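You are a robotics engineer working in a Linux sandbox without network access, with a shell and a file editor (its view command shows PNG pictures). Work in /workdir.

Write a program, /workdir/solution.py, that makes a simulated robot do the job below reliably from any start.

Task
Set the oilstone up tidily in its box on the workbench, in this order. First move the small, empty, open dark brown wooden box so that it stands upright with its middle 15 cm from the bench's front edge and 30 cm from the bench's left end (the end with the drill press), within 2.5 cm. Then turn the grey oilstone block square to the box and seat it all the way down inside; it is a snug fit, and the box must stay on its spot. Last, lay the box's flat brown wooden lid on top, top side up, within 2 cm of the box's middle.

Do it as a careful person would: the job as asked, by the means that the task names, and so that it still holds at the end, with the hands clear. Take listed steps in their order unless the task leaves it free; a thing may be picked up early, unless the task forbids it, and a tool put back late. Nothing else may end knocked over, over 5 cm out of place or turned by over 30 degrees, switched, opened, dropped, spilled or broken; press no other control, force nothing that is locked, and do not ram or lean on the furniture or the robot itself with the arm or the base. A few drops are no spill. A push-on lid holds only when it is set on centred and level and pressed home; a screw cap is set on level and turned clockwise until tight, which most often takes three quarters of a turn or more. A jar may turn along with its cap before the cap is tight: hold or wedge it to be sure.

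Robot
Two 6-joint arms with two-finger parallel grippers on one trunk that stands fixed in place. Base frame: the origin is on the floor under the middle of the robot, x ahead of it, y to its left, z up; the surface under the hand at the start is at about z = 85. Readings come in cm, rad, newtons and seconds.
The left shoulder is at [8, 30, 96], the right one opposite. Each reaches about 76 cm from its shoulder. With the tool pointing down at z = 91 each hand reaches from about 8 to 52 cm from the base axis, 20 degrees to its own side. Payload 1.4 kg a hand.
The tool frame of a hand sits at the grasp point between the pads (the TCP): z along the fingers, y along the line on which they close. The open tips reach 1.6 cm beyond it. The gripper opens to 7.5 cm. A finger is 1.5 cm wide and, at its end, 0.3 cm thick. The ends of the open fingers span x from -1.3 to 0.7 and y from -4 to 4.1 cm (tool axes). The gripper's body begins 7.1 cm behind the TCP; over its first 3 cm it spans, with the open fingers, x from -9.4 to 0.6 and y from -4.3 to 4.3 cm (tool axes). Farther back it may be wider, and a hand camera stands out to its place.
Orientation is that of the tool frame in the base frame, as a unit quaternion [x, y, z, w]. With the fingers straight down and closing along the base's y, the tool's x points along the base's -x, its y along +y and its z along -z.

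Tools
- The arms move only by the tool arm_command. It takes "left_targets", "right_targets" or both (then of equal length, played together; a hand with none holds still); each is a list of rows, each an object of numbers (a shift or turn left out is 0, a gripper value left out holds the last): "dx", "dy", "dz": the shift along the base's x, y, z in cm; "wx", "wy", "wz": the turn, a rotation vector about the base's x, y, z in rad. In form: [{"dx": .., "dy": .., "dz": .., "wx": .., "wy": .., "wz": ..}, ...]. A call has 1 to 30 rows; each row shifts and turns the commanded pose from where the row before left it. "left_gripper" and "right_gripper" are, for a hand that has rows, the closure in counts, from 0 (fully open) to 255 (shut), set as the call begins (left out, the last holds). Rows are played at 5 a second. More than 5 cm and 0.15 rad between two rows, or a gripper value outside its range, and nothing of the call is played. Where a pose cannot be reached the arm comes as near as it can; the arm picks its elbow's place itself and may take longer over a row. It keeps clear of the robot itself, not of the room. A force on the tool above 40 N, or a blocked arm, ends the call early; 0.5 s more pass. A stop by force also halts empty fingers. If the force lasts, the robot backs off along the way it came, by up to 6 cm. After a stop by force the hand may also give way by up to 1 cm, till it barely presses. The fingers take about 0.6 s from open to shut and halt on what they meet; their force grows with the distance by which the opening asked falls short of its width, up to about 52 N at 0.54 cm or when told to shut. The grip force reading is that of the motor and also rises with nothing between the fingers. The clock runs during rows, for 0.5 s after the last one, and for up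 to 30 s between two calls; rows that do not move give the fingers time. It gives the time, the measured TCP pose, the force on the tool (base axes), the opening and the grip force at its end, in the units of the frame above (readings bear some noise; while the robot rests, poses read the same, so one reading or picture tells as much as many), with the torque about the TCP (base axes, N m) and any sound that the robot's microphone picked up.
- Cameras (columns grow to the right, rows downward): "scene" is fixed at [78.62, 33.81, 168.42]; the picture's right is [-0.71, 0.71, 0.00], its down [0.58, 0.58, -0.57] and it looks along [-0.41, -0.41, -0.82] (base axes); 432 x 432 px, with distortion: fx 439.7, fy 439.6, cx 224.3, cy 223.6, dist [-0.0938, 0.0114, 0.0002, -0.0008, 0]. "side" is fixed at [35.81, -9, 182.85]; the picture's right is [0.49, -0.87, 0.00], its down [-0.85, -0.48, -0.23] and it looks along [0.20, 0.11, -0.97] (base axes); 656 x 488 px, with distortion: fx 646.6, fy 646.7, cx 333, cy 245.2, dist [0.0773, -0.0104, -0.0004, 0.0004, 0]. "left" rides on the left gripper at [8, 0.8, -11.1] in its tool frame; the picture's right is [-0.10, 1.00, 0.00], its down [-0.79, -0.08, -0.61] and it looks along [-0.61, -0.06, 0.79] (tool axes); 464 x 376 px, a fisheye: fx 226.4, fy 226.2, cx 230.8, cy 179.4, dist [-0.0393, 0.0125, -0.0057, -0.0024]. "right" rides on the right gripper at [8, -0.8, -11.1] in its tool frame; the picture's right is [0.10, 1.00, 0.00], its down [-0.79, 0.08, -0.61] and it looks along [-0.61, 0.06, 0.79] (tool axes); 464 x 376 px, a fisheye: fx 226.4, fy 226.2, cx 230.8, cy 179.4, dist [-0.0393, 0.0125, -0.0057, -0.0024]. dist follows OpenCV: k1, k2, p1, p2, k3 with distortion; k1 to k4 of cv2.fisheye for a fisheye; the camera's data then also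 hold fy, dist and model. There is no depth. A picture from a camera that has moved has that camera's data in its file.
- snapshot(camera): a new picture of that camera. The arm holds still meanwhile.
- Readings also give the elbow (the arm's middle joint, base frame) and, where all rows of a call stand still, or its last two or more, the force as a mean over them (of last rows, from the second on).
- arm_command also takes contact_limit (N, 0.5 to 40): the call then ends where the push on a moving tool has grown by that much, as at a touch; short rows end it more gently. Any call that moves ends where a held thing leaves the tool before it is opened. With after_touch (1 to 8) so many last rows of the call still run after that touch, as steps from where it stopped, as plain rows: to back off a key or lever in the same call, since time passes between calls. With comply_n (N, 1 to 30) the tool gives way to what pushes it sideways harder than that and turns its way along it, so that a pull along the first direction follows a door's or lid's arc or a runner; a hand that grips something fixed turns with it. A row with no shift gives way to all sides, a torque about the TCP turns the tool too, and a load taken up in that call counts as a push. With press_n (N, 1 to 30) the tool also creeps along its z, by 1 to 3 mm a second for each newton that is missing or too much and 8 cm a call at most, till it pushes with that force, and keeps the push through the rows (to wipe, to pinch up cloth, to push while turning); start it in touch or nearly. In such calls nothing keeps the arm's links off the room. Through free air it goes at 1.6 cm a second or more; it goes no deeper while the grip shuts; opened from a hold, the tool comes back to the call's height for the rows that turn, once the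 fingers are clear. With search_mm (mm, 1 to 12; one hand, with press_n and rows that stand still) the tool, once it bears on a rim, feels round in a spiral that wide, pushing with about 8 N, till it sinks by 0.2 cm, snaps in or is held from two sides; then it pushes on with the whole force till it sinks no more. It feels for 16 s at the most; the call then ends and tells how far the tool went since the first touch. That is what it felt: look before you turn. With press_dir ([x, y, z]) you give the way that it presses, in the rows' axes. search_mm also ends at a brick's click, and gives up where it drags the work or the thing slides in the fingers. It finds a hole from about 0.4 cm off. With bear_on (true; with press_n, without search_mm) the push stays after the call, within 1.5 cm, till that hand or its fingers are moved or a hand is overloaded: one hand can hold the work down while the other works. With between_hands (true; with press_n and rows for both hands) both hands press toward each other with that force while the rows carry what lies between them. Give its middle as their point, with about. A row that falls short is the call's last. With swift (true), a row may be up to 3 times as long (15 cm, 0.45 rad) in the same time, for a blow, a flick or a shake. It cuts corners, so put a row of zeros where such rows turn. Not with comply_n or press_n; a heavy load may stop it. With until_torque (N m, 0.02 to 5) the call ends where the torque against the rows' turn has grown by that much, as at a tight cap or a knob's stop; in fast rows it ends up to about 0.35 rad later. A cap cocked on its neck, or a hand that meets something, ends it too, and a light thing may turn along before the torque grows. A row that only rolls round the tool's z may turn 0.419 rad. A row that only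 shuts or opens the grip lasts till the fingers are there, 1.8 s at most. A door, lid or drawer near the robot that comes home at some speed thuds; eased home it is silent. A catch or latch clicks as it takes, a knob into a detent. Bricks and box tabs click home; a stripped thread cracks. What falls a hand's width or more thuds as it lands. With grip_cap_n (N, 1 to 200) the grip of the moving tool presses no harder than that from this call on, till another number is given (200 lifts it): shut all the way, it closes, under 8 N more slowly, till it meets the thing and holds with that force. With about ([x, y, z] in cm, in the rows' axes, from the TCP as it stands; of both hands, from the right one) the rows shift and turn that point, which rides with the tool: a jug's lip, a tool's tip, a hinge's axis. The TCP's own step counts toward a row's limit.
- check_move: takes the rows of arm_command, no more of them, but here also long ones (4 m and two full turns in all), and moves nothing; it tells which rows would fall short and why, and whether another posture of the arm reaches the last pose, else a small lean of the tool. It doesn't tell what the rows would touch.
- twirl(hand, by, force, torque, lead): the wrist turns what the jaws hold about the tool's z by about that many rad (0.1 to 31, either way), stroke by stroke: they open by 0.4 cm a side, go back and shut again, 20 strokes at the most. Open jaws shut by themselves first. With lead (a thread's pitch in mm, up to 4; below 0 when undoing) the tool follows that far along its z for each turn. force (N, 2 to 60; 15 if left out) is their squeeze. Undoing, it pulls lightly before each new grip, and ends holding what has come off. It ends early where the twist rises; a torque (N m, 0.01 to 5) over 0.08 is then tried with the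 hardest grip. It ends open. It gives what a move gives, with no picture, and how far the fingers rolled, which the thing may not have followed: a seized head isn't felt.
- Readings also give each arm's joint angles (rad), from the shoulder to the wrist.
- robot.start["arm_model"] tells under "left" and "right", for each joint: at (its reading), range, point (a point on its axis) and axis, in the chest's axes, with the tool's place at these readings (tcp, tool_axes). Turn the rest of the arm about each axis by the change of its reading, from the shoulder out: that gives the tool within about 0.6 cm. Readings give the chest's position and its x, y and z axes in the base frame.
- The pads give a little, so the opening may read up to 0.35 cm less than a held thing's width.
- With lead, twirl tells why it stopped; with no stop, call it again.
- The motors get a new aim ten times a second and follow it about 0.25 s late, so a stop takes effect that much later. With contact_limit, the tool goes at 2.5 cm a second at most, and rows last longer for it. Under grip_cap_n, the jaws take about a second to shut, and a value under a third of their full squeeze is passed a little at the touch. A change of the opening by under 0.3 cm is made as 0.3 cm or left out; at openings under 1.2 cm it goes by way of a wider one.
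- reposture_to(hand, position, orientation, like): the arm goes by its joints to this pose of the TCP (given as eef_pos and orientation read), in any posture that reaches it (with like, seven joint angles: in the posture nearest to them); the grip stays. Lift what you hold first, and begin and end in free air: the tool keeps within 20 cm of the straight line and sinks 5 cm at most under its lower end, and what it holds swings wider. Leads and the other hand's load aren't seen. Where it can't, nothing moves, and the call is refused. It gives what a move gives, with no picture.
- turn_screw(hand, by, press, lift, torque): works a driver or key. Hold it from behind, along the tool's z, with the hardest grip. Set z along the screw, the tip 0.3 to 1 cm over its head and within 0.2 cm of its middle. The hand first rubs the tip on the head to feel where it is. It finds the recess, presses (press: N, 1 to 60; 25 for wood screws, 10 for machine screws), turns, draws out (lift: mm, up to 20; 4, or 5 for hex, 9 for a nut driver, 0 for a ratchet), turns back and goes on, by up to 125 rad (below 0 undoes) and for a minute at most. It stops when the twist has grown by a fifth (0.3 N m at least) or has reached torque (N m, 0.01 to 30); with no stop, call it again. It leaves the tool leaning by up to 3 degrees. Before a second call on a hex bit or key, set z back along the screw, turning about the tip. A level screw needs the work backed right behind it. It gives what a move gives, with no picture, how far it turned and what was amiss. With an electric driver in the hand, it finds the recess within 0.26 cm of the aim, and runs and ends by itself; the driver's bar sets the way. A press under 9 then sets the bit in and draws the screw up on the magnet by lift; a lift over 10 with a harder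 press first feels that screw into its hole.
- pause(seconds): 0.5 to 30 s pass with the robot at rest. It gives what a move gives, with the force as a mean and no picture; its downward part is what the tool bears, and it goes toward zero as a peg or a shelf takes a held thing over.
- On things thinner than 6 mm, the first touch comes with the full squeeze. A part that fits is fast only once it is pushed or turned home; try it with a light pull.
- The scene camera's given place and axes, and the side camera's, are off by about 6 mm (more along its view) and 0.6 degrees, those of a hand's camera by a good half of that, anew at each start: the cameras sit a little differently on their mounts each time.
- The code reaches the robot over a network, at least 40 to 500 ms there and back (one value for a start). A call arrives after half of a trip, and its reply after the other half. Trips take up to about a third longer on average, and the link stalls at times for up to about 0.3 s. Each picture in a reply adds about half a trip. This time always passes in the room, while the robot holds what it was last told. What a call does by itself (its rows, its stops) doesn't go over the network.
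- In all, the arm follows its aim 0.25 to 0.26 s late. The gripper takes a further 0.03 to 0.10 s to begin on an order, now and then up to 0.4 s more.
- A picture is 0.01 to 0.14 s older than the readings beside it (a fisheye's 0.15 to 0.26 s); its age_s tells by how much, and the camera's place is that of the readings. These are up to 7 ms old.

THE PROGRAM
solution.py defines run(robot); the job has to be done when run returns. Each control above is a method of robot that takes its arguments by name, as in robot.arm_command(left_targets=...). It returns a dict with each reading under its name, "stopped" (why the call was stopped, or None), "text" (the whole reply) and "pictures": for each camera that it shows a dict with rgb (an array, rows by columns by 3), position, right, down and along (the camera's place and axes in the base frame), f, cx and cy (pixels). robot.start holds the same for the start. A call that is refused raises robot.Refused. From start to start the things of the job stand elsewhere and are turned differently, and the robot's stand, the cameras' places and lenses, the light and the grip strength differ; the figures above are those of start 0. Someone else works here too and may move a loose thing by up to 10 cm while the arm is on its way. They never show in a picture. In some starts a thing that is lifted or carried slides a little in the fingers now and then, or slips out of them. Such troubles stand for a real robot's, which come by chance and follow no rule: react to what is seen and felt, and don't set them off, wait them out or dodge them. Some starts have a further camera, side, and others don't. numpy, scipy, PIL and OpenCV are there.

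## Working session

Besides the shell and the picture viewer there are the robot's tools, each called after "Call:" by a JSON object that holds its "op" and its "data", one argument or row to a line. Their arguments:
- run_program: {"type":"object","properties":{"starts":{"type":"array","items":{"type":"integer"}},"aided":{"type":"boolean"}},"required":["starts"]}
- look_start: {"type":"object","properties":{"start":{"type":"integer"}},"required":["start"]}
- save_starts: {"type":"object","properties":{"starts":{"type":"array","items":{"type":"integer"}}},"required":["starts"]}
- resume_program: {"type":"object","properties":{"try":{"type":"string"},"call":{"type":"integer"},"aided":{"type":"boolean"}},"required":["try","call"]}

Start 0 reads:
clock: 0.0
left_eef_pos: [39.93, 30.22, 88.53]
left_orientation: [0.0, 1.0, 0.001, 0.004]
left_contact_force: [0.3, 0.4, 0.3]
left_ft_torque: [-0.01, -0.01, 0.01]
left_opening: 7.51
left_gripper_force: 0.1
left_joint angles: [-0.005, 0.466, 0.0, 1.625, 1.04, 1.573, -0.005]
left_elbow: [19.88, 30.11, 119.59]
right_eef_pos: [39.69, -29.98, 88.46]
right_orientation: [-0.004, 1.0, -0.004, 0.0]
right_contact_force: [-0.7, -0.1, -0.2]
right_ft_torque: [0.0, 0.03, 0.0]
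right_opening: 7.51
right_gripper_force: 0.0
right_joint angles: [0.005, 0.468, 0.0, 1.628, 1.047, 1.578, -0.003]
right_elbow: [19.9, -29.9, 119.61]
chest position: [0.0, -0.02, 96.0]
chest axes: [[1.0, 0.0, 0.0], [0.0, 1.0, 0.0], [0.0, 0.0, 1.0]]
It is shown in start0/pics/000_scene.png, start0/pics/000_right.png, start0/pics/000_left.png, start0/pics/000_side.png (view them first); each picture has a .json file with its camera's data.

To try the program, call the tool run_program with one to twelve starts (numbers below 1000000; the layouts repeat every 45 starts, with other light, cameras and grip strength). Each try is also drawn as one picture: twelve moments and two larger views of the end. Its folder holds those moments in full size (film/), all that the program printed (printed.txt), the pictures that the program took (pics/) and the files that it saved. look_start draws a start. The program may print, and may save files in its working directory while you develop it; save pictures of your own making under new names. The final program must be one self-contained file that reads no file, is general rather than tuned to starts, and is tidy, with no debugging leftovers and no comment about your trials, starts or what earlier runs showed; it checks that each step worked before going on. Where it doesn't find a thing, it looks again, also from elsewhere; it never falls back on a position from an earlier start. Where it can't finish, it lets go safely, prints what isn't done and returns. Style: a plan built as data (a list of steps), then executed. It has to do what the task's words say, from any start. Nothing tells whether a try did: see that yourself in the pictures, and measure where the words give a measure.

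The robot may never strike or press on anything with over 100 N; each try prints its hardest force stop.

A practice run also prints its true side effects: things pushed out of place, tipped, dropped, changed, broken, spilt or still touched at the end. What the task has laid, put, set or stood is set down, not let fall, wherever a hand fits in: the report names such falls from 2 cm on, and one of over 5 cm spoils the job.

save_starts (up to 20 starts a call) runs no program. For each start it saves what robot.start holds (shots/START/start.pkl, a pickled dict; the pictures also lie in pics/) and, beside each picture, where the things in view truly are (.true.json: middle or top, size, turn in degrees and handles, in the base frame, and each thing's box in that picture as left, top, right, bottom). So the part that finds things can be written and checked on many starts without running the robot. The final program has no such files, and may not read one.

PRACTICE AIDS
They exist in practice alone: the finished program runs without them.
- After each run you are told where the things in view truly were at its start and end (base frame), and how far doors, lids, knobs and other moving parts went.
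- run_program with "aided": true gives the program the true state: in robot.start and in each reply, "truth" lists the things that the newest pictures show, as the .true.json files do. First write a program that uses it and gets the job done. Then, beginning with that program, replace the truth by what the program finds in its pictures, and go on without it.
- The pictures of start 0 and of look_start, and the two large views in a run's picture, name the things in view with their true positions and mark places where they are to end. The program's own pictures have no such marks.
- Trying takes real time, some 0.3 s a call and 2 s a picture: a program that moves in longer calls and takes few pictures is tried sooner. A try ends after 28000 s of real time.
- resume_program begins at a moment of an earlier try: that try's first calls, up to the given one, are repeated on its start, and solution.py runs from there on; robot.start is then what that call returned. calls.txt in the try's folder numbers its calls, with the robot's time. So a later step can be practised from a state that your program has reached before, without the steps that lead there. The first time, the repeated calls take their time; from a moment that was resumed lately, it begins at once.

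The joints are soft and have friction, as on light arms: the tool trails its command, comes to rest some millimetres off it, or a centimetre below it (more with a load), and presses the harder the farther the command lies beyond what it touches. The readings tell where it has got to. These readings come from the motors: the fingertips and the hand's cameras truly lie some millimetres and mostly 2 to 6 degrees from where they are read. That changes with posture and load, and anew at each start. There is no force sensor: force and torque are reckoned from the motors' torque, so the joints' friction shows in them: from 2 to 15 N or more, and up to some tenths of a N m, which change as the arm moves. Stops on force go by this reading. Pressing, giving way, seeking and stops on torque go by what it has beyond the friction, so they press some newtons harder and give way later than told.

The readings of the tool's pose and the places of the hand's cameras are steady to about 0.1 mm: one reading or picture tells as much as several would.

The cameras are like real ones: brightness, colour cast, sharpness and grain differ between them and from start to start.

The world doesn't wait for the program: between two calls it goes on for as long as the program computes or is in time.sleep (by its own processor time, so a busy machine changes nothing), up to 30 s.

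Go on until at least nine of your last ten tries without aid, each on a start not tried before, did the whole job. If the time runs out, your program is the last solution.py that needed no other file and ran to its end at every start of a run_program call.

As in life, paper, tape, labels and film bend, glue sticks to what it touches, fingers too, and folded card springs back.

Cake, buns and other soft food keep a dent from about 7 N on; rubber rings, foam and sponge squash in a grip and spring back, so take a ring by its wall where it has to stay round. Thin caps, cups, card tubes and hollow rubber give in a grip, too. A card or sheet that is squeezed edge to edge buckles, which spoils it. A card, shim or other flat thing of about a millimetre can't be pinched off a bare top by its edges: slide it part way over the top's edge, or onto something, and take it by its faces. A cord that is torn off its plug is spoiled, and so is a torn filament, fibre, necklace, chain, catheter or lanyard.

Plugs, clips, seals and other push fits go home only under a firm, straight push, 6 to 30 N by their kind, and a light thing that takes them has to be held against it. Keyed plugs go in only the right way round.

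```bash
cd /workdir; ls -laR . | head -50; cat start0/pics/*.json; nproc; python3 -V; python3 -c "import cv2, scipy, numpy; print(cv2.__version__, scipy.__version__, numpy.__version__)"
```

```text
.:
total 16
drwxr-xr-x  4 agent agent 4096 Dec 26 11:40 .
drwxr-xr-x 22 root  root  4096 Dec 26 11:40 ..
drwxr-xr-x  2 agent agent 4096 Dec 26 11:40 pics
drwxr-xr-x  3 agent agent 4096 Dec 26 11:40 start0

./pics:
total 8
drwxr-xr-x 2 agent agent 4096 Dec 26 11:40 .
drwxr-xr-x 4 agent agent 4096 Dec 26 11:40 ..

./start0:
total 12
drwxr-xr-x 3 agent agent 4096 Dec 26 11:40 .
drwxr-xr-x 4 agent agent 4096 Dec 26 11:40 ..
drwxr-xr-x 2 agent agent 4096 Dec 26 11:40 pics

./start0/pics:
total 1252
drwxr-xr-x 2 agent agent   4096 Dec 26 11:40 .
drwxr-xr-x 3 agent agent   4096 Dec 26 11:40 ..
-rw-r--r-- 1 agent agent    271 Jan  1  1970 000_left.json
-rw-r--r-- 1 agent agent 257996 Jan  1  1970 000_left.png
-rw-r--r-- 1 agent agent    272 Jan  1  1970 000_right.json
-rw-r--r-- 1 agent agent 240134 Jan  1  1970 000_right.png
-rw-r--r-- 1 agent agent    275 Jan  1  1970 000_scene.json
-rw-r--r-- 1 agent agent 289155 Jan  1  1970 000_scene.png
-rw-r--r-- 1 agent agent    273 Jan  1  1970 000_side.json
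-rw-r--r-- 1 agent agent 465449 Jan  1  1970 000_side.png
{"position": [31.73, 30.98, 99.55], "right": [0.0959, 0.9954, 0.004], "down": [0.7808, -0.0777, 0.62], "along": [0.6174, -0.0563, -0.7847], "f": 226.4, "cx": 230.8, "cy": 179.4, "fy": 226.2, "dist": [-0.0393, 0.0125, -0.0057, -0.0024], "model": "fisheye", "age_s": 0.185}{"position": [31.64, -30.85, 99.55], "right": [-0.1078, 0.9941, -0.0062], "down": [0.7859, 0.089, 0.612], "along": [0.609, 0.0611, -0.7908], "f": 226.4, "cx": 230.8, "cy": 179.4, "fy": 226.2, "dist": [-0.0393, 0.0125, -0.0057, -0.0024], "model": "fisheye", "age_s": 0.192}{"position": [78.62, 33.81, 168.42], "right": [-0.7085, 0.7057, 0.0], "down": [0.5778, 0.5801, -0.5742], "along": [-0.4052, -0.4068, -0.8187], "f": 439.7, "cx": 224.3, "cy": 223.6, "fy": 439.6, "dist": [-0.0938, 0.0114, 0.0002, -0.0008, 0], "model": "radial", "age_s": 0.027}{"position": [35.81, -9.0, 182.85], "right": [0.4911, -0.8711, 0.0], "down": [-0.848, -0.4781, -0.2286], "along": [0.1991, 0.1123, -0.9735], "f": 646.6, "cx": 333.0, "cy": 245.2, "fy": 646.7, "dist": [0.0773, -0.0104, -0.0004, 0.0004, 0], "model": "radial", "age_s": 0.038}2
Python 3.13.15
4.12.0 1.16.1 2.3.5
```

View /workdir/start0/pics/000_scene.png

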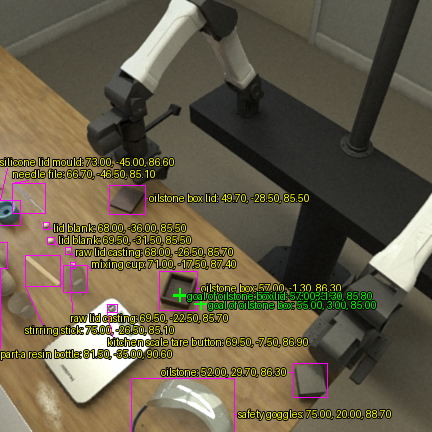

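View /workdir/start0/pics/000_side.png

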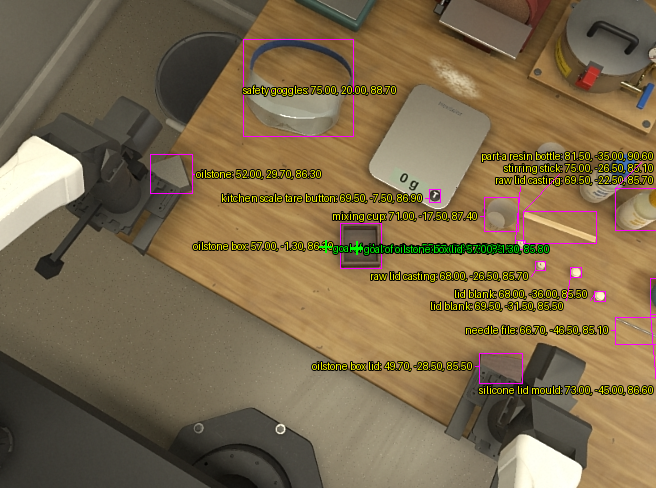

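View /workdir/start0/pics/000_left.png

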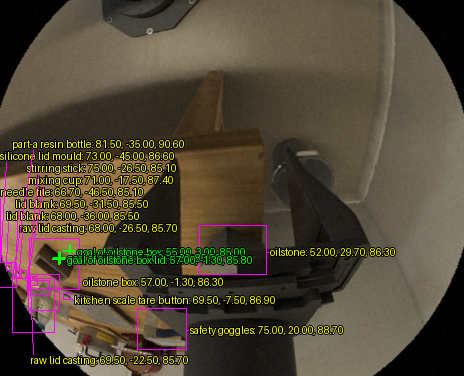

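View /workdir/start0/pics/000_right.png

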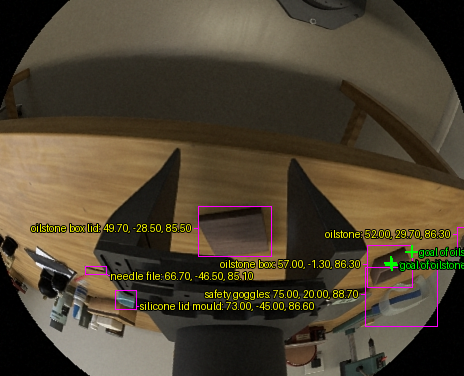

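Call:
{"op": "save_starts", "data": {
  "starts": [0,1,2,3,4,5,6,7,8,9,10,11,12,13,14,15,16,17,18,19]
}}

```text
shots/0: start.pkl, pics/000_scene.true.json, pics/000_right.true.json, pics/000_left.true.json, pics/000_side.true.json
shots/1: start.pkl, pics/000_scene.true.json, pics/000_right.true.json, pics/000_left.true.json, pics/000_side.true.json
shots/2: start.pkl, pics/000_scene.true.json, pics/000_right.true.json, pics/000_left.true.json, pics/000_side.true.json
shots/3: start.pkl, pics/000_scene.true.json, pics/000_right.true.json, pics/000_left.true.json, pics/000_side.true.json
shots/4: start.pkl, pics/000_scene.true.json, pics/000_right.true.json, pics/000_left.true.json, pics/000_side.true.json
shots/5: start.pkl, pics/000_scene.true.json, pics/000_right.true.json, pics/000_left.true.json, pics/000_side.true.json
shots/6: start.pkl, pics/000_scene.true.json, pics/000_right.true.json, pics/000_left.true.json, pics/000_side.true.json
shots/7: start.pkl, pics/000_scene.true.json, pics/000_right.true.json, pics/000_left.true.json, pics/000_side.true.json
shots/8: start.pkl, pics/000_scene.true.json, pics/000_right.true.json, pics/000_left.true.json, pics/000_side.true.json
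shots/9: start.pkl, pics/000_scene.true.json, pics/000_right.true.json, pics/000_left.true.json, pics/000_side.true.json
shots/10: start.pkl, pics/000_scene.true.json, pics/000_right.true.json, pics/000_left.true.json, pics/000_side.true.json
shots/11: start.pkl, pics/000_scene.true.json, pics/000_right.true.json, pics/000_left.true.json, pics/000_side.true.json
shots/12: start.pkl, pics/000_scene.true.json, pics/000_right.true.json, pics/000_left.true.json, pics/000_side.true.json
shots/13: start.pkl, pics/000_scene.true.json, pics/000_right.true.json, pics/000_left.true.json, pics/000_side.true.json
shots/14: start.pkl, pics/000_scene.true.json, pics/000_right.true.json, pics/000_left.true.json, pics/000_side.true.json
shots/15: start.pkl, pics/000_scene.true.json, pics/000_right.true.json, pics/000_left.true.json, pics/000_side.true.json
shots/16: start.pkl, pics/000_scene.true.json, pics/000_right.true.json, pics/000_left.true.json, pics/000_side.true.json
shots/17: start.pkl, pics/000_scene.true.json, pics/000_right.true.json, pics/000_left.true.json, pics/000_side.true.json
shots/18: start.pkl, pics/000_scene.true.json, pics/000_right.true.json, pics/000_left.true.json, pics/000_side.true.json
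shots/19: start.pkl, pics/000_scene.true.json, pics/000_right.true.json, pics/000_left.true.json, pics/000_side.true.json
```

```bash
cd /workdir; ls -R shots/0; cat shots/0/pics/000_scene.true.json; echo; cat shots/0/pics/000_side.true.json; echo; python3 -c "
import pickle
s=pickle.load(open('shots/0/start.pkl','rb'))
for k,v in s.items():
    if k=='pictures':
        for c,p in v.items(): print(c,{a:(b if a!='rgb' else b.shape) for a,b in p.items()})
    else: print(k,repr(v))
"
```

```text
shots/0:
pics
start.pkl

shots/0/pics:
000_left.json
000_left.png
000_left.true.json
000_right.json
000_right.png
000_right.true.json
000_scene.json
000_scene.png
000_scene.true.json
000_side.json
000_side.png
000_side.true.json
{"time_s": 0.0, "things": [{"name": "oilstone box", "centre": [57.0, -1.3, 86.3], "size": [6.0, 6.4, 2.7], "yaw": -60.0, "tilt": 0, "foot_top_z": [85.0, 87.7], "box": [159, 271, 197, 310]}, {"name": "workbench left end", "top": [53.0, 11.0, 85.0], "size": [38.0, 22.0], "yaw": -90.0}, {"name": "oilstone", "centre": [52.0, 29.7, 86.3], "size": [4.8, 5.2, 2.6], "yaw": 140.0, "tilt": 0, "foot_top_z": [85.0, 87.6], "box": [293, 363, 327, 397]}, {"name": "oilstone box", "top": [57.0, -1.3, 85.5], "size": [5.0, 5.4], "yaw": -60.0}, {"name": "oilstone box lid", "centre": [49.7, -28.5, 85.5], "size": [6.1, 6.5, 1.1], "yaw": -69.0, "tilt": 0, "foot_top_z": [85.0, 86.1], "box": [109, 185, 145, 214]}, {"name": "raw lid casting", "centre": [68.0, -26.5, 85.7], "size": [1.4, 1.4, 1.4], "yaw": -90.0, "tilt": 0, "foot_top_z": [85.0, 86.4], "box": [65, 247, 71, 254]}, {"name": "lid blank", "centre": [68.0, -36.0, 85.5], "size": [1.4, 1.4, 1.0], "yaw": -90.0, "tilt": 0, "foot_top_z": [85.0, 86.0], "box": [43, 222, 49, 229]}, {"name": "lid blank", "centre": [69.5, -31.5, 85.5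], "size": [1.4, 1.4, 1.0], "yaw": -90.0, "tilt": 0, "foot_top_z": [85.0, 86.0], "box": [47, 237, 54, 244]}, {"name": "raw lid casting", "centre": [69.5, -22.5, 85.7], "size": [1.4, 1.4, 1.4], "yaw": -90.0, "tilt": 0, "foot_top_z": [85.0, 86.4], "box": [70, 262, 75, 268]}, {"name": "needle file", "centre": [66.7, -46.5, 85.1], "size": [14.0, 0.5, 0.3], "yaw": -86.0, "tilt": 0, "foot_top_z": [85.0, 85.3], "box": [12, 183, 45, 213]}, {"name": "mixing cup", "centre": [71.0, -17.5, 87.4], "size": [4.6, 4.5, 4.8], "yaw": -90.0, "tilt": 0, "foot_top_z": [85.0, 89.8], "box": [63, 265, 87, 292]}, {"name": "safety goggles", "centre": [75.0, 20.0, 88.7], "size": [16.4, 15.9, 7.6], "yaw": -75.0, "tilt": 1, "foot_top_z": [84.9, 92.6], "box": [131, 378, 234, 454]}, {"name": "stirring stick", "centre": [75.0, -26.5, 85.1], "size": [11.4, 1.0, 0.2], "yaw": -82.0, "tilt": 0, "foot_top_z": [85.0, 85.2], "box": [25, 255, 60, 286]}, {"name": "silicone lid mould", "centre": [73.0, -45.0, 86.6], "size": [5.2, 5.2, 3.2], "yaw": -90.0, "tilt": 0, "foot_top_z": [85.0, 88.2], "box": [-6, 200, 20, 225]}, {"name": "kitchen scale tare button", "centre": [69.5, -7.5, 86.9], "handles": [[69.5, -7.5, 87.1]], "moves": "slides", "axis": [0.0, 0.0, -1.0], "now": -0.0, "shut_open": [0.0, 0.2], "box": [107, 304, 117, 312]}, {"name": "part-a resin bottle", "centre": [81.5, -35.0, 90.6], "size": [4.4, 4.4, 11.3], "yaw": -80.0, "tilt": 0, "foot_top_z": [85.0, 96.3], "box": [-6, 242, 7, 268]}]}
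{"time_s": 0.0, "things": [{"name": "oilstone box", "centre": [57.0, -1.3, 86.3], "size": [6.0, 6.4, 2.7], "yaw": -60.0, "tilt": 0, "foot_top_z": [85.0, 87.7], "box": [340, 223, 381, 268]}, {"name": "workbench left end", "top": [53.0, 11.0, 85.0], "size": [38.0, 22.0], "yaw": -90.0}, {"name": "oilstone", "centre": [52.0, 29.7, 86.3], "size": [4.8, 5.2, 2.6], "yaw": 140.0, "tilt": 0, "foot_top_z": [85.0, 87.6], "box": [150, 154, 192, 193]}, {"name": "oilstone box", "top": [57.0, -1.3, 85.5], "size": [5.0, 5.4], "yaw": -60.0}, {"name": "oilstone box lid", "centre": [49.7, -28.5, 85.5], "size": [6.1, 6.5, 1.1], "yaw": -69.0, "tilt": 0, "foot_top_z": [85.0, 86.1], "box": [479, 353, 522, 383]}, {"name": "raw lid casting", "centre": [68.0, -26.5, 85.7], "size": [1.4, 1.4, 1.4], "yaw": -90.0, "tilt": 0, "foot_top_z": [85.0, 86.4], "box": [535, 261, 545, 270]}, {"name": "lid blank", "centre": [68.0, -36.0, 85.5], "size": [1.4, 1.4, 1.0], "yaw": -90.0, "tilt": 0, "foot_top_z": [85.0, 86.0], "box": [594, 291, 605, 301]}, {"name": "lid blank", "centre": [69.5, -31.5, 85.5], "size": [1.4, 1.4, 1.0], "yaw": -90.0, "tilt": 0, "foot_top_z": [85.0, 86.0], "box": [570, 267, 581, 277]}, {"name": "raw lid casting", "centre": [69.5, -22.5, 85.7], "size": [1.4, 1.4, 1.4], "yaw": -90.0, "tilt": 0, "foot_top_z": [85.0, 86.4], "box": [515, 240, 525, 249]}, {"name": "needle file", "centre": [66.7, -46.5, 85.1], "size": [14.0, 0.5, 0.3], "yaw": -86.0, "tilt": 0, "foot_top_z": [85.0, 85.3], "box": [615, 317, 669, 344]}, {"name": "mixing cup", "centre": [71.0, -17.5, 87.4], "size": [4.6, 4.5, 4.8], "yaw": -90.0, "tilt": 0, "foot_top_z": [85.0, 89.8], "box": [484, 197, 518, 231]}, {"name": "safety goggles", "centre": [75.0, 20.0, 88.7], "size": [16.4, 15.9, 7.6], "yaw": -75.0, "tilt": 1, "foot_top_z":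 [84.9, 92.6], "box": [243, 39, 353, 136]}, {"name": "stirring stick", "centre": [75.0, -26.5, 85.1], "size": [11.4, 1.0, 0.2], "yaw": -82.0, "tilt": 0, "foot_top_z": [85.0, 85.2], "box": [523, 211, 596, 243]}, {"name": "silicone lid mould", "centre": [73.0, -45.0, 86.6], "size": [5.2, 5.2, 3.2], "yaw": -90.0, "tilt": 0, "foot_top_z": [85.0, 88.2], "box": [650, 278, 668, 314]}, {"name": "kitchen scale tare button", "centre": [69.5, -7.5, 86.9], "handles": [[69.5, -7.5, 87.1]], "moves": "slides", "axis": [0.0, 0.0, -1.0], "now": -0.0, "shut_open": [0.0, 0.2], "box": [429, 189, 440, 202]}, {"name": "part-a resin bottle", "centre": [81.5, -35.0, 90.6], "size": [4.4, 4.4, 11.3], "yaw": -80.0, "tilt": 0, "foot_top_z": [85.0, 96.3], "box": [615, 188, 668, 230]}]}
stopped None
text 'clock: 0.0\nleft_eef_pos: [39.93, 30.22, 88.53]\nleft_orientation: [0.0, 1.0, 0.001, 0.004]\nleft_contact_force: [0.3, 0.4, 0.3]\nleft_ft_torque: [-0.01, -0.01, 0.01]\nleft_opening: 7.51\nleft_gripper_force: 0.1\nleft_joint angles: [-0.005, 0.466, 0.0, 1.625, 1.04, 1.573, -0.005]\nleft_elbow: [19.88, 30.11, 119.59]\nright_eef_pos: [39.69, -29.98, 88.46]\nright_orientation: [-0.004, 1.0, -0.004, 0.0]\nright_contact_force: [-0.7, -0.1, -0.2]\nright_ft_torque: [0.0, 0.03, 0.0]\nright_opening: 7.51\nright_gripper_force: 0.0\nright_joint angles: [0.005, 0.468, 0.0, 1.628, 1.047, 1.578, -0.003]\nright_elbow: [19.9, -29.9, 119.61]\nchest position: [0.0, -0.02, 96.0]\nchest axes: [[1.0, 0.0, 0.0], [0.0, 1.0, 0.0], [0.0, 0.0, 1.0]]'
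clock 0.0
left_eef_pos [39.93, 30.22, 88.53]
left_orientation [0.0, 1.0, 0.001, 0.004]
left_contact_force [0.3, 0.4, 0.3]
left_ft_torque [-0.01, -0.01, 0.01]
left_opening 7.51
left_gripper_force 0.1
left_joint angles [-0.005, 0.466, 0.0, 1.625, 1.04, 1.573, -0.005]
left_elbow [19.88, 30.11, 119.59]
right_eef_pos [39.69, -29.98, 88.46]
right_orientation [-0.004, 1.0, -0.004, 0.0]
right_contact_force [-0.7, -0.1, -0.2]
right_ft_torque [0.0, 0.03, 0.0]
right_opening 7.51
right_gripper_force 0.0
right_joint angles [0.005, 0.468, 0.0, 1.628, 1.047, 1.578, -0.003]
right_elbow [19.9, -29.9, 119.61]
chest position [0.0, -0.02, 96.0]
chest axes [[1.0, 0.0, 0.0], [0.0, 1.0, 0.0], [0.0, 0.0, 1.0]]
scene {'position': array([ 78.62,  33.81, 168.42]), 'right': array([-0.7085,  0.7057,  0.    ]), 'down': array([ 0.5778,  0.5801, -0.5742]), 'along': array([-0.4052, -0.4068, -0.8187]), 'f': 439.7, 'cx': 224.3, 'cy': 223.6, 'fy': 439.6, 'dist': array([-0.0938,  0.0114,  0.0002, -0.0008,  0.    ]), 'model': 'radial', 'age_s': 0.027, 'rgb': (432, 432, 3)}
right {'position': array([ 31.64, -30.85,  99.55]), 'right': array([-0.1078,  0.9941, -0.0062]), 'down': array([0.7859, 0.089 , 0.612 ]), 'along': array([ 0.609 ,  0.0611, -0.7908]), 'f': 226.4, 'cx': 230.8, 'cy': 179.4, 'fy': 226.2, 'dist': array([-0.0393,  0.0125, -0.0057, -0.0024]), 'model': 'fisheye', 'age_s': 0.192, 'rgb': (376, 464, 3)}
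left {'position': array([31.73, 30.98, 99.55]), 'right': array([0.0959, 0.9954, 0.004 ]), 'down': array([ 0.7808, -0.0777,  0.62  ]), 'along': array([ 0.6174, -0.0563, -0.7847]), 'f': 226.4, 'cx': 230.8, 'cy': 179.4, 'fy': 226.2, 'dist': array([-0.0393,  0.0125, -0.0057, -0.0024]), 'model': 'fisheye', 'age_s': 0.185, 'rgb': (376, 464, 3)}
side {'position': array([ 35.81,  -9.  , 182.85]), 'right': array([ 0.4911, -0.8711,  0.    ]), 'down': array([-0.848 , -0.4781, -0.2286]), 'along': array([ 0.1991,  0.1123, -0.9735]), 'f': 646.6, 'cx': 333.0, 'cy': 245.2, 'fy': 646.7, 'dist': array([ 0.0773, -0.0104, -0.0004,  0.0004,  0.    ]), 'model': 'radial', 'age_s': 0.038, 'rgb': (488, 656, 3)}
arm_model {'left': {'at': [-0.00489, 0.46583, 0.0, 1.62525, 1.04109, 1.57272, -0.00524], 'range': [[-2.58309, 3.01942], [-1.53589, 2.05949], [0.0, 0.0], [0.03491, 3.05433], [-1.53589, 1.53589], [0.03491, 3.10669], [-2.05949, 2.05949]], 'point': [[6.0, 30.0, -4.09], [8.0, 30.01, 0.0], [8.0, 30.01, 0.0], [19.86, 30.06, 23.59], [44.1, 30.18, 16.61], [48.12, 30.2, 9.25], [44.2, 30.19, 5.68]], 'axis': [[0.0, 0.0, -1.0], [-0.0049, 1.0, 0.0], [0.0, 0.0, 0.0], [-0.0049, 1.0, 0.0], [-0.0049, 1.0, 0.0], [0.9999, 0.0049, 0.0094], [-0.0093, -0.002, 1.0]], 'slides': [False, False, False, False, False, False, False], 'tcp': [39.92, 30.22, -7.46], 'tool_axes': [[-1.0, 0.0004, -0.0093], [0.0003, 1.0, 0.002], [0.0093, 0.002, -1.0]]}, 'right': {'at': [0.00471, 0.46757, 0.0, 1.62787, 1.0465, 1.57795, -0.00367], 'range': [[-2.58309, 3.01942], [-1.53589, 2.05949], [0.0, 0.0], [0.03491, 3.05433], [-1.53589, 1.53589], [0.03491, 3.10669], [-2.05949, 2.05949]], 'point': [[6.0, -30.0, -4.09], [8.0, -29.99, 0.0], [8.0, -29.99, 0.0], [19.9, -29.93, 23.57], [44.11, -29.81, 16.49], [48.06, -29.8, 9.09], [44.11, -29.84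, 5.56]], 'axis': [[0.0, 0.0, 1.0], [-0.0048, 1.0, 0.0], [0.0, 0.0, 0.0], [-0.0048, 1.0, 0.0], [-0.0048, 1.0, 0.0], [-1.0, -0.0048, 0.0002], [-0.0002, -0.0071, -1.0]], 'slides': [False, False, False, False, False, False, False], 'tcp': [39.7, -29.97, -7.54], 'tool_axes': [[-1.0, -0.0085, 0.0003], [-0.0085, 0.9999, -0.0071], [-0.0002, -0.0071, -1.0]]}}
```

Call:
{"op": "save_starts", "data": {
  "starts": [20,21,22,23,24,25,26,27,28,29]
}}

```text
shots/20: start.pkl, pics/000_scene.true.json, pics/000_right.true.json, pics/000_left.true.json, pics/000_side.true.json
shots/21: start.pkl, pics/000_scene.true.json, pics/000_right.true.json, pics/000_left.true.json, pics/000_side.true.json
shots/22: start.pkl, pics/000_scene.true.json, pics/000_right.true.json, pics/000_left.true.json, pics/000_side.true.json
shots/23: start.pkl, pics/000_scene.true.json, pics/000_right.true.json, pics/000_left.true.json, pics/000_side.true.json
shots/24: start.pkl, pics/000_scene.true.json, pics/000_right.true.json, pics/000_left.true.json, pics/000_side.true.json
shots/25: start.pkl, pics/000_scene.true.json, pics/000_right.true.json, pics/000_left.true.json, pics/000_side.true.json
shots/26: start.pkl, pics/000_scene.true.json, pics/000_right.true.json, pics/000_left.true.json, pics/000_side.true.json
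shots/27: start.pkl, pics/000_scene.true.json, pics/000_right.true.json, pics/000_left.true.json, pics/000_side.true.json
shots/28: start.pkl, pics/000_scene.true.json, pics/000_right.true.json, pics/000_left.true.json, pics/000_side.true.json
shots/29: start.pkl, pics/000_scene.true.json, pics/000_right.true.json, pics/000_left.true.json, pics/000_side.true.json
```

```bash
cd /workdir; cat > util.py <<'E'
import pickle, json, glob, numpy as np, cv2
def load(i): return pickle.load(open(f'shots/{i}/start.pkl','rb'))
def truth(i):
    T={}
    for f in sorted(glob.glob(f'shots/{i}/pics/*.true.json')):
        for t in json.load(open(f))['things']:
            k=t['name']+('_top' if 'top' in t else '')
            T.setdefault(k,t)
    return T
E
python3 -c "
from util import *
for i in range(30):
    s=load(i);T=truth(i)
    print(i,list(s['pictures']),s['left_eef_pos'],s['right_eef_pos'],s['chest position'], np.round(s['pictures']['scene']['position'],0), np.round(s['pictures']['side']['position'],0) if 'side' in s['pictures'] else None)
    for k in ['oilstone box','oilstone box_top','oilstone','oilstone box lid','workbench left end_top']:
        t=T.get(k)
        print('    ',k,t and (t.get('centre') or t.get('top'),t['size'],t['yaw'],t.get('tilt')))
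"
```

```text
0 ['scene', 'right', 'left', 'side'] [39.93, 30.22, 88.53] [39.69, -29.98, 88.46] [0.0, -0.02, 96.0] [ 79.  34. 168.] [ 36.  -9. 183.]
     oilstone box ([57.0, -1.3, 86.3], [6.0, 6.4, 2.7], -60.0, 0)
     oilstone box_top ([57.0, -1.3, 85.5], [5.0, 5.4], -60.0, None)
     oilstone ([52.0, 29.7, 86.3], [4.8, 5.2, 2.6], 140.0, 0)
     oilstone box lid ([49.7, -28.5, 85.5], [6.1, 6.5, 1.1], -69.0, 0)
     workbench left end_top ([53.0, 11.0, 85.0], [38.0, 22.0], -90.0, None)
1 ['scene', 'right', 'left', 'side'] [39.75, 30.3, 88.56] [39.77, -30.3, 88.44] [-0.02, -0.0, 96.0] [ 87. -37. 163.] [ 84.  -0. 215.]
     oilstone box ([68.1, -9.7, 86.3], [6.0, 6.4, 2.7], -47.0, 0)
     oilstone box_top ([68.1, -9.7, 85.5], [5.0, 5.4], -47.0, None)
     oilstone ([49.0, 30.7, 86.3], [4.8, 5.2, 2.6], -150.0, 0)
     oilstone box lid ([57.1, -24.4, 85.5], [6.1, 6.5, 1.1], -58.0, 0)
     workbench left end_top ([58.0, 21.0, 85.0], [38.0, 22.0], -90.0, None)
2 ['scene', 'right', 'left', 'side'] [39.75, 29.92, 88.56] [39.75, -30.23, 88.47] [0.0, -0.01, 96.01] [ 51.  46. 165.] [ 66.  -2. 213.]
     oilstone box ([61.2, -15.7, 86.3], [6.0, 6.4, 2.7], -118.0, 0)
     oilstone box_top ([61.2, -15.7, 85.5], [5.0, 5.4], -118.0, None)
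     oilstone ([52.1, 18.2, 86.3], [4.8, 5.2, 2.6], 125.0, 0)
     oilstone box lid ([45.7, -25.8, 85.5], [6.1, 6.5, 1.1], -100.0, 0)
     workbench left end_top ([53.0, 11.0, 85.0], [38.0, 22.0], -90.0, None)
3 ['scene', 'right', 'left', 'side'] [39.71, 30.29, 88.53] [39.81, -30.09, 88.43] [-0.0, -0.0, 96.0] [ 91. -43. 163.] [ 25.  18. 187.]
     oilstone box ([61.1, -7.4, 86.3], [6.0, 6.4, 2.7], 51.0, 0)
     oilstone box_top ([61.1, -7.4, 85.5], [5.0, 5.4], 51.0, None)
     oilstone ([48.8, 13.3, 86.3], [4.8, 5.2, 2.6], 22.0, 0)
     oilstone box lid ([60.5, -30.4, 85.5], [6.1, 6.5, 1.1], 111.0, 0)
     workbench left end_top ([58.0, 21.0, 85.0], [38.0, 22.0], -90.0, None)
4 ['scene', 'right', 'left', 'side'] [39.9, 29.91, 88.46] [39.43, -30.28, 88.45] [-0.0, 0.01, 96.02] [ 87. -49. 155.] [ 49.  35. 178.]
     oilstone box ([62.0, 0.9, 86.3], [6.0, 6.4, 2.7], -60.0, 0)
     oilstone box_top ([62.0, 0.9, 85.5], [5.0, 5.4], -60.0, None)
     oilstone ([59.3, 33.8, 86.3], [4.8, 5.2, 2.6], -107.0, 0)
     oilstone box lid ([64.5, -11.6, 85.5], [6.1, 6.5, 1.1], -104.0, 0)
     workbench left end_top ([58.0, 16.0, 85.0], [38.0, 22.0], -90.0, None)
5 ['scene', 'right', 'left', 'side'] [39.73, 29.85, 88.46] [39.73, -30.1, 88.46] [-0.0, -0.0, 96.0] [ 43.  58. 167.] [ 60. -18. 181.]
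     oilstone box ([57.5, -3.6, 86.3], [6.0, 6.4, 2.7], -83.0, 0)
     oilstone box_top ([57.5, -3.6, 85.5], [5.0, 5.4], -83.0, None)
     oilstone ([59.3, 36.7, 86.3], [4.8, 5.2, 2.6], 55.0, 0)
     oilstone box lid ([48.4, -25.4, 85.5], [6.1, 6.5, 1.1], 60.0, 0)
     workbench left end_top ([53.0, 21.0, 85.0], [38.0, 22.0], -90.0, None)
6 ['scene', 'right', 'left', 'side'] [40.11, 29.76, 89.23] [39.84, -30.23, 88.44] [0.01, -0.0, 96.01] [ 88.  43. 152.] [ 15.  13. 174.]
     oilstone box ([57.0, -0.7, 86.3], [6.0, 6.4, 2.7], -60.0, 0)
     oilstone box_top ([57.0, -0.7, 85.5], [5.0, 5.4], -60.0, None)
     oilstone ([49.4, 15.8, 86.3], [4.8, 5.2, 2.6], -55.0, 0)
     oilstone box lid ([49.2, -21.4, 85.5], [6.1, 6.5, 1.1], -48.0, 0)
     workbench left end_top ([53.0, 11.0, 85.0], [38.0, 22.0], -90.0, None)
7 ['scene', 'right', 'left', 'side'] [39.68, 30.04, 88.59] [39.75, -30.27, 88.44] [0.01, 0.0, 96.0] [ 85. -33. 165.] [  2.   2. 209.]
     oilstone box ([59.4, -14.7, 86.3], [6.0, 6.4, 2.7], -50.0, 0)
     oilstone box_top ([59.4, -14.7, 85.5], [5.0, 5.4], -50.0, None)
     oilstone ([53.7, 17.6, 86.3], [4.8, 5.2, 2.6], -143.0, 0)
     oilstone box lid ([52.9, -28.0, 85.5], [6.1, 6.5, 1.1], -69.0, 0)
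     workbench left end_top ([53.0, 11.0, 85.0], [38.0, 22.0], -90.0, None)
8 ['scene', 'right', 'left', 'side'] [39.78, 30.27, 88.48] [39.83, -30.07, 88.38] [0.02, -0.0, 95.98] [ 93. -57. 145.] [ 53.   1. 185.]
     oilstone box ([64.8, -10.9, 86.3], [6.0, 6.4, 2.7], 31.0, 0)
     oilstone box_top ([64.8, -10.9, 85.5], [5.0, 5.4], 31.0, None)
     oilstone ([50.6, 22.0, 86.3], [4.8, 5.2, 2.6], -141.0, 0)
     oilstone box lid ([57.9, -31.2, 85.5], [6.1, 6.5, 1.1], -161.0, 0)
     workbench left end_top ([58.0, 11.0, 85.0], [38.0, 22.0], -90.0, None)
9 ['scene', 'right', 'left', 'side'] [39.67, 29.92, 88.51] [39.74, -30.27, 88.44] [0.02, -0.01, 96.0] [ 99. -16. 158.] [  7.  -2. 209.]
     oilstone box ([57.0, -6.1, 86.3], [6.0, 6.4, 2.7], -60.0, 0)
     oilstone box_top ([57.0, -6.1, 85.5], [5.0, 5.4], -60.0, None)
     oilstone ([55.0, 29.8, 86.3], [4.8, 5.2, 2.6], 103.0, 0)
     oilstone box lid ([53.1, -16.2, 85.5], [6.1, 6.5, 1.1], 68.0, 0)
     workbench left end_top ([53.0, 11.0, 85.0], [38.0, 22.0], -90.0, None)
10 ['scene', 'right', 'left', 'side'] [39.69, 29.73, 88.57] [39.92, -30.27, 88.48] [-0.0, -0.01, 95.99] [ 84. -58. 143.] [ 45. -24. 180.]
     oilstone box ([57.0, 8.1, 86.3], [6.0, 6.4, 2.7], -60.0, 0)
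     oilstone box_top ([57.0, 8.1, 85.5], [5.0, 5.4], -60.0, None)
     oilstone ([61.0, 30.8, 86.3], [4.8, 5.2, 2.6], 164.0, 0)
     oilstone box lid ([55.5, -11.1, 85.5], [6.1, 6.5, 1.1], 117.0, 0)
     workbench left end_top ([53.0, 21.0, 85.0], [38.0, 22.0], -90.0, None)
11 ['scene', 'right', 'left', 'side'] [39.39, 30.06, 89.18] [39.45, -30.09, 88.47] [-0.01, 0.01, 96.01] [ 90.  59. 143.] [ 23. -18. 177.]
     oilstone box ([62.9, -6.0, 86.3], [6.0, 6.4, 2.7], -90.0, 0)
     oilstone box_top ([62.9, -6.0, 85.5], [5.0, 5.4], -90.0, None)
     oilstone ([55.7, 30.7, 86.3], [4.8, 5.2, 2.6], -86.0, 0)
     oilstone box lid ([53.9, -23.1, 85.5], [6.1, 6.5, 1.1], 148.0, 0)
     workbench left end_top ([53.0, 16.0, 85.0], [38.0, 22.0], -90.0, None)
12 ['scene', 'right', 'left', 'side'] [39.77, 29.98, 88.57] [39.77, -29.98, 88.44] [-0.01, 0.01, 96.0] [104.  31. 147.] [ 38.   7. 184.]
     oilstone box ([55.8, -5.3, 86.3], [6.0, 6.4, 2.7], -168.0, 0)
     oilstone box_top ([55.8, -5.3, 85.5], [5.0, 5.4], -168.0, None)
     oilstone ([53.2, 21.2, 86.3], [4.8, 5.2, 2.6], 81.0, 0)
     oilstone box lid ([44.5, -28.7, 85.5], [6.1, 6.5, 1.1], -32.0, 0)
     workbench left end_top ([53.0, 16.0, 85.0], [38.0, 22.0], -90.0, None)
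13 ['scene', 'right', 'left', 'side'] [39.76, 29.95, 88.52] [39.81, -30.05, 88.48] [-0.02, 0.01, 96.0] [ 56. -65. 147.] [ 74.  -8. 178.]
     oilstone box ([61.1, -5.8, 86.3], [6.0, 6.4, 2.7], -21.0, 0)
     oilstone box_top ([61.1, -5.8, 85.5], [5.0, 5.4], -21.0, None)
     oilstone ([52.4, 30.0, 86.3], [4.8, 5.2, 2.6], 125.0, 0)
     oilstone box lid ([62.4, -16.2, 85.5], [6.1, 6.5, 1.1], 177.0, 0)
     workbench left end_top ([58.0, 16.0, 85.0], [38.0, 22.0], -90.0, None)
14 ['scene', 'right', 'left', 'side'] [39.76, 30.02, 88.57] [39.72, -29.93, 88.42] [-0.0, -0.01, 95.99] [101.  -7. 152.] [ 39. -10. 180.]
     oilstone box ([55.6, -11.6, 86.3], [6.0, 6.4, 2.7], -80.0, 0)
     oilstone box_top ([55.6, -11.6, 85.5], [5.0, 5.4], -80.0, None)
     oilstone ([49.4, 20.4, 86.3], [4.8, 5.2, 2.6], -31.0, 0)
     oilstone box lid ([43.3, -11.9, 85.5], [6.1, 6.5, 1.1], -33.0, 0)
     workbench left end_top ([53.0, 11.0, 85.0], [38.0, 22.0], -90.0, None)
15 ['scene', 'right', 'left', 'side'] [39.85, 29.83, 88.59] [39.71, -30.24, 88.46] [-0.02, 0.0, 95.99] [ 42. -72. 155.] [ 69. -15. 183.]
     oilstone box ([63.2, -21.8, 86.3], [6.0, 6.4, 2.7], -169.0, 0)
     oilstone box_top ([63.2, -21.8, 85.5], [5.0, 5.4], -169.0, None)
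     oilstone ([55.8, 15.1, 86.3], [4.8, 5.2, 2.6], -75.0, 0)
     oilstone box lid ([49.7, -38.0, 85.5], [6.1, 6.5, 1.1], -44.0, 0)
     workbench left end_top ([58.0, 11.0, 85.0], [38.0, 22.0], -90.0, None)
16 ['scene', 'right', 'left', 'side'] [39.73, 30.33, 88.49] [39.75, -30.3, 88.34] [0.01, -0.01, 96.01] [ 86. -54. 148.] [ 27.   9. 213.]
     oilstone box ([61.5, -11.8, 86.3], [6.0, 6.4, 2.7], -178.0, 0)
     oilstone box_top ([61.5, -11.8, 85.5], [5.0, 5.4], -178.0, None)
     oilstone ([62.0, 26.1, 86.3], [4.8, 5.2, 2.6], 96.0, 0)
     oilstone box lid ([56.3, -24.8, 85.5], [6.1, 6.5, 1.1], 145.0, 0)
     workbench left end_top ([58.0, 11.0, 85.0], [38.0, 22.0], -90.0, None)
17 ['scene', 'right', 'left', 'side'] [39.81, 29.97, 88.57] [39.75, -30.07, 88.48] [0.01, 0.02, 96.0] [102.  41. 143.] [ 66. -11. 178.]
     oilstone box ([57.0, 2.8, 86.3], [6.0, 6.4, 2.7], -60.0, 0)
     oilstone box_top ([57.0, 2.8, 85.5], [5.0, 5.4], -60.0, None)
     oilstone ([47.8, 31.4, 86.3], [4.8, 5.2, 2.6], -173.0, 0)
     oilstone box lid ([51.7, -7.3, 85.5], [6.1, 6.5, 1.1], 40.0, 0)
     workbench left end_top ([53.0, 16.0, 85.0], [38.0, 22.0], -90.0, None)
18 ['scene', 'right', 'left', 'side'] [39.76, 29.78, 88.53] [39.67, -30.09, 88.44] [-0.01, 0.01, 95.99] [ 96. -60. 150.] [ 41.  21. 183.]
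     oilstone box ([62.5, -17.7, 86.3], [6.0, 6.4, 2.7], 46.0, 0)
     oilstone box_top ([62.5, -17.7, 85.5], [5.0, 5.4], 46.0, None)
     oilstone ([57.8, 12.6, 86.3], [4.8, 5.2, 2.6], 139.0, 0)
     oilstone box lid ([56.6, -38.9, 85.5], [6.1, 6.5, 1.1], -150.0, 0)
     workbench left end_top ([53.0, 11.0, 85.0], [38.0, 22.0], -90.0, None)
19 ['scene', 'right', 'left', 'side'] [39.67, 29.87, 88.51] [39.42, -30.28, 88.47] [-0.01, 0.01, 96.0] [ 84. -44. 157.] [ 60.  28. 181.]
     oilstone box ([61.5, -6.0, 86.3], [6.0, 6.4, 2.7], 134.0, 0)
     oilstone box_top ([61.5, -6.0, 85.5], [5.0, 5.4], 134.0, None)
     oilstone ([58.3, 33.8, 86.3], [4.8, 5.2, 2.6], -176.0, 0)
     oilstone box lid ([49.2, -10.6, 85.5], [6.1, 6.5, 1.1], 1.0, 0)
     workbench left end_top ([53.0, 21.0, 85.0], [38.0, 22.0], -90.0, None)
20 ['scene', 'right', 'left', 'side'] [39.68, 29.96, 88.52] [39.79, -29.97, 88.45] [-0.0, -0.02, 95.98] [ 77. -50. 168.] [ 27.  15. 184.]
     oilstone box ([56.5, -14.4, 86.3], [6.0, 6.4, 2.7], 74.0, 0)
     oilstone box_top ([56.5, -14.4, 85.5], [5.0, 5.4], 74.0, None)
     oilstone ([49.4, 14.6, 86.3], [4.8, 5.2, 2.6], 162.0, 0)
     oilstone box lid ([58.6, -35.8, 85.5], [6.1, 6.5, 1.1], 100.0, 0)
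     workbench left end_top ([53.0, 11.0, 85.0], [38.0, 22.0], -90.0, None)
21 ['scene', 'right', 'left', 'side'] [39.63, 29.97, 88.47] [39.76, -29.9, 88.42] [0.02, 0.01, 96.01] [ 97.   8. 163.] [ 23.   9. 180.]
     oilstone box ([59.3, -4.2, 86.3], [6.0, 6.4, 2.7], 78.0, 0)
     oilstone box_top ([59.3, -4.2, 85.5], [5.0, 5.4], 78.0, None)
     oilstone ([55.8, 19.4, 86.3], [4.8, 5.2, 2.6], -14.0, 0)
     oilstone box lid ([49.6, -9.0, 85.5], [6.1, 6.5, 1.1], 163.0, 0)
     workbench left end_top ([53.0, 16.0, 85.0], [38.0, 22.0], -90.0, None)
22 ['scene', 'right', 'left', 'side'] [39.79, 30.03, 88.5] [39.36, -30.25, 88.45] [-0.0, -0.03, 96.0] [ 96. -40. 150.] [ 49.  40. 210.]
     oilstone box ([57.3, -14.5, 86.3], [6.0, 6.4, 2.7], 101.0, 0)
     oilstone box_top ([57.3, -14.5, 85.5], [5.0, 5.4], 101.0, None)
     oilstone ([47.2, 9.5, 86.3], [4.8, 5.2, 2.6], -2.0, 0)
     oilstone box lid ([48.8, -28.8, 85.5], [6.1, 6.5, 1.1], -143.0, 0)
     workbench left end_top ([53.0, 11.0, 85.0], [38.0, 22.0], -90.0, None)
23 ['scene', 'right', 'left', 'side'] [39.74, 30.26, 88.54] [39.92, -30.24, 88.5] [-0.01, -0.0, 96.0] [ 87. -43. 147.] [ 36. -15. 181.]
     oilstone box ([53.3, -5.1, 86.3], [6.0, 6.4, 2.7], 154.0, 0)
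     oilstone box_top ([53.3, -5.1, 85.5], [5.0, 5.4], 154.0, None)
     oilstone ([41.9, 29.2, 86.3], [4.8, 5.2, 2.6], -106.0, 0)
     oilstone box lid ([53.0, -14.3, 85.5], [6.1, 6.5, 1.1], 13.0, 0)
     workbench left end_top ([48.0, 16.0, 85.0], [38.0, 22.0], -90.0, None)
24 ['scene', 'right', 'left', 'side'] [39.75, 30.09, 88.56] [39.76, -30.28, 88.47] [0.01, -0.0, 96.0] [ 87. -66. 150.] [ 21.   5. 181.]
     oilstone box ([61.5, -14.4, 86.3], [6.0, 6.4, 2.7], -136.0, 0)
     oilstone box_top ([61.5, -14.4, 85.5], [5.0, 5.4], -136.0, None)
     oilstone ([64.9, 25.7, 86.3], [4.8, 5.2, 2.6], -153.0, 0)
     oilstone box lid ([65.9, -34.3, 85.5], [6.1, 6.5, 1.1], 30.0, 0)
     workbench left end_top ([58.0, 11.0, 85.0], [38.0, 22.0], -90.0, None)
25 ['scene', 'right', 'left', 'side'] [39.86, 29.88, 88.52] [39.68, -30.27, 88.45] [0.01, -0.01, 96.0] [ 96.   5. 167.] [ 61. -16. 217.]
     oilstone box ([58.7, -0.6, 86.3], [6.0, 6.4, 2.7], -96.0, 0)
     oilstone box_top ([58.7, -0.6, 85.5], [5.0, 5.4], -96.0, None)
     oilstone ([48.9, 26.9, 86.3], [4.8, 5.2, 2.6], -152.0, 0)
     oilstone box lid ([52.6, -10.6, 85.5], [6.1, 6.5, 1.1], 66.0, 0)
     workbench left end_top ([53.0, 21.0, 85.0], [38.0, 22.0], -90.0, None)
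26 ['scene', 'right', 'left', 'side'] [39.34, 30.14, 89.01] [39.84, -30.0, 88.45] [0.01, -0.0, 95.99] [ 64. -48. 159.] [ 27.  -6. 179.]
     oilstone box ([52.0, -0.8, 86.3], [6.0, 6.4, 2.7], -60.0, 0)
     oilstone box_top ([52.0, -0.8, 85.5], [5.0, 5.4], -60.0, None)
     oilstone ([45.1, 11.6, 86.3], [4.8, 5.2, 2.6], 107.0, 0)
     oilstone box lid ([54.1, -21.1, 85.5], [6.1, 6.5, 1.1], 98.0, 0)
     workbench left end_top ([48.0, 11.0, 85.0], [38.0, 22.0], -90.0, None)
27 ['scene', 'right', 'left', 'side'] [39.85, 30.17, 88.56] [39.81, -29.98, 88.46] [-0.01, 0.01, 96.01] [ 77. -50. 158.] [ 44.  37. 179.]
     oilstone box ([57.0, 7.2, 86.3], [6.0, 6.4, 2.7], -60.0, 0)
     oilstone box_top ([57.0, 7.2, 85.5], [5.0, 5.4], -60.0, None)
     oilstone ([56.2, 33.0, 86.3], [4.8, 5.2, 2.6], 128.0, 0)
     oilstone box lid ([55.5, -18.9, 85.5], [6.1, 6.5, 1.1], 11.0, 0)
     workbench left end_top ([53.0, 21.0, 85.0], [38.0, 22.0], -90.0, None)
28 ['scene', 'right', 'left', 'side'] [39.79, 29.88, 88.6] [39.81, -30.32, 88.47] [0.0, 0.01, 96.0] [100.  -9. 164.] [ 36.   6. 182.]
     oilstone box ([62.0, 1.3, 86.3], [6.0, 6.4, 2.7], -60.0, 0)
     oilstone box_top ([62.0, 1.3, 85.5], [5.0, 5.4], -60.0, None)
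     oilstone ([62.5, 26.9, 86.3], [4.8, 5.2, 2.6], 76.0, 0)
     oilstone box lid ([53.9, -13.3, 85.5], [6.1, 6.5, 1.1], -12.0, 0)
     workbench left end_top ([58.0, 16.0, 85.0], [38.0, 22.0], -90.0, None)
29 ['scene', 'right', 'left', 'side'] [39.79, 30.32, 88.52] [39.87, -30.25, 88.49] [-0.0, 0.01, 95.99] [ 90.  37. 165.] [ 41.  24. 219.]
     oilstone box ([62.3, -8.1, 86.3], [6.0, 6.4, 2.7], 167.0, 0)
     oilstone box_top ([62.3, -8.1, 85.5], [5.0, 5.4], 167.0, None)
     oilstone ([59.3, 18.2, 86.3], [4.8, 5.2, 2.6], 177.0, 0)
     oilstone box lid ([54.8, -31.4, 85.5], [6.1, 6.5, 1.1], 26.0, 0)
     workbench left end_top ([53.0, 16.0, 85.0], [38.0, 22.0], -90.0, None)
```

```bash
cd /workdir; mkdir -p v; python3 -c "
from util import *
for name,rng in (('a',range(0,12)),('b',range(12,24))):
    ims=[]
    for i in rng:
        im=load(i)['pictures']['scene']['rgb'][:,:,::-1].copy()
        cv2.putText(im,str(i),(5,20),0,0.7,(0,255,255),2); ims.append(cv2.resize(im,(432,432)))
    cv2.imwrite(f'v/scene_{name}.png',np.vstack([np.hstack(ims[r*4:r*4+4]) for r in range(3)]))
"
```

```text
(no output)
```

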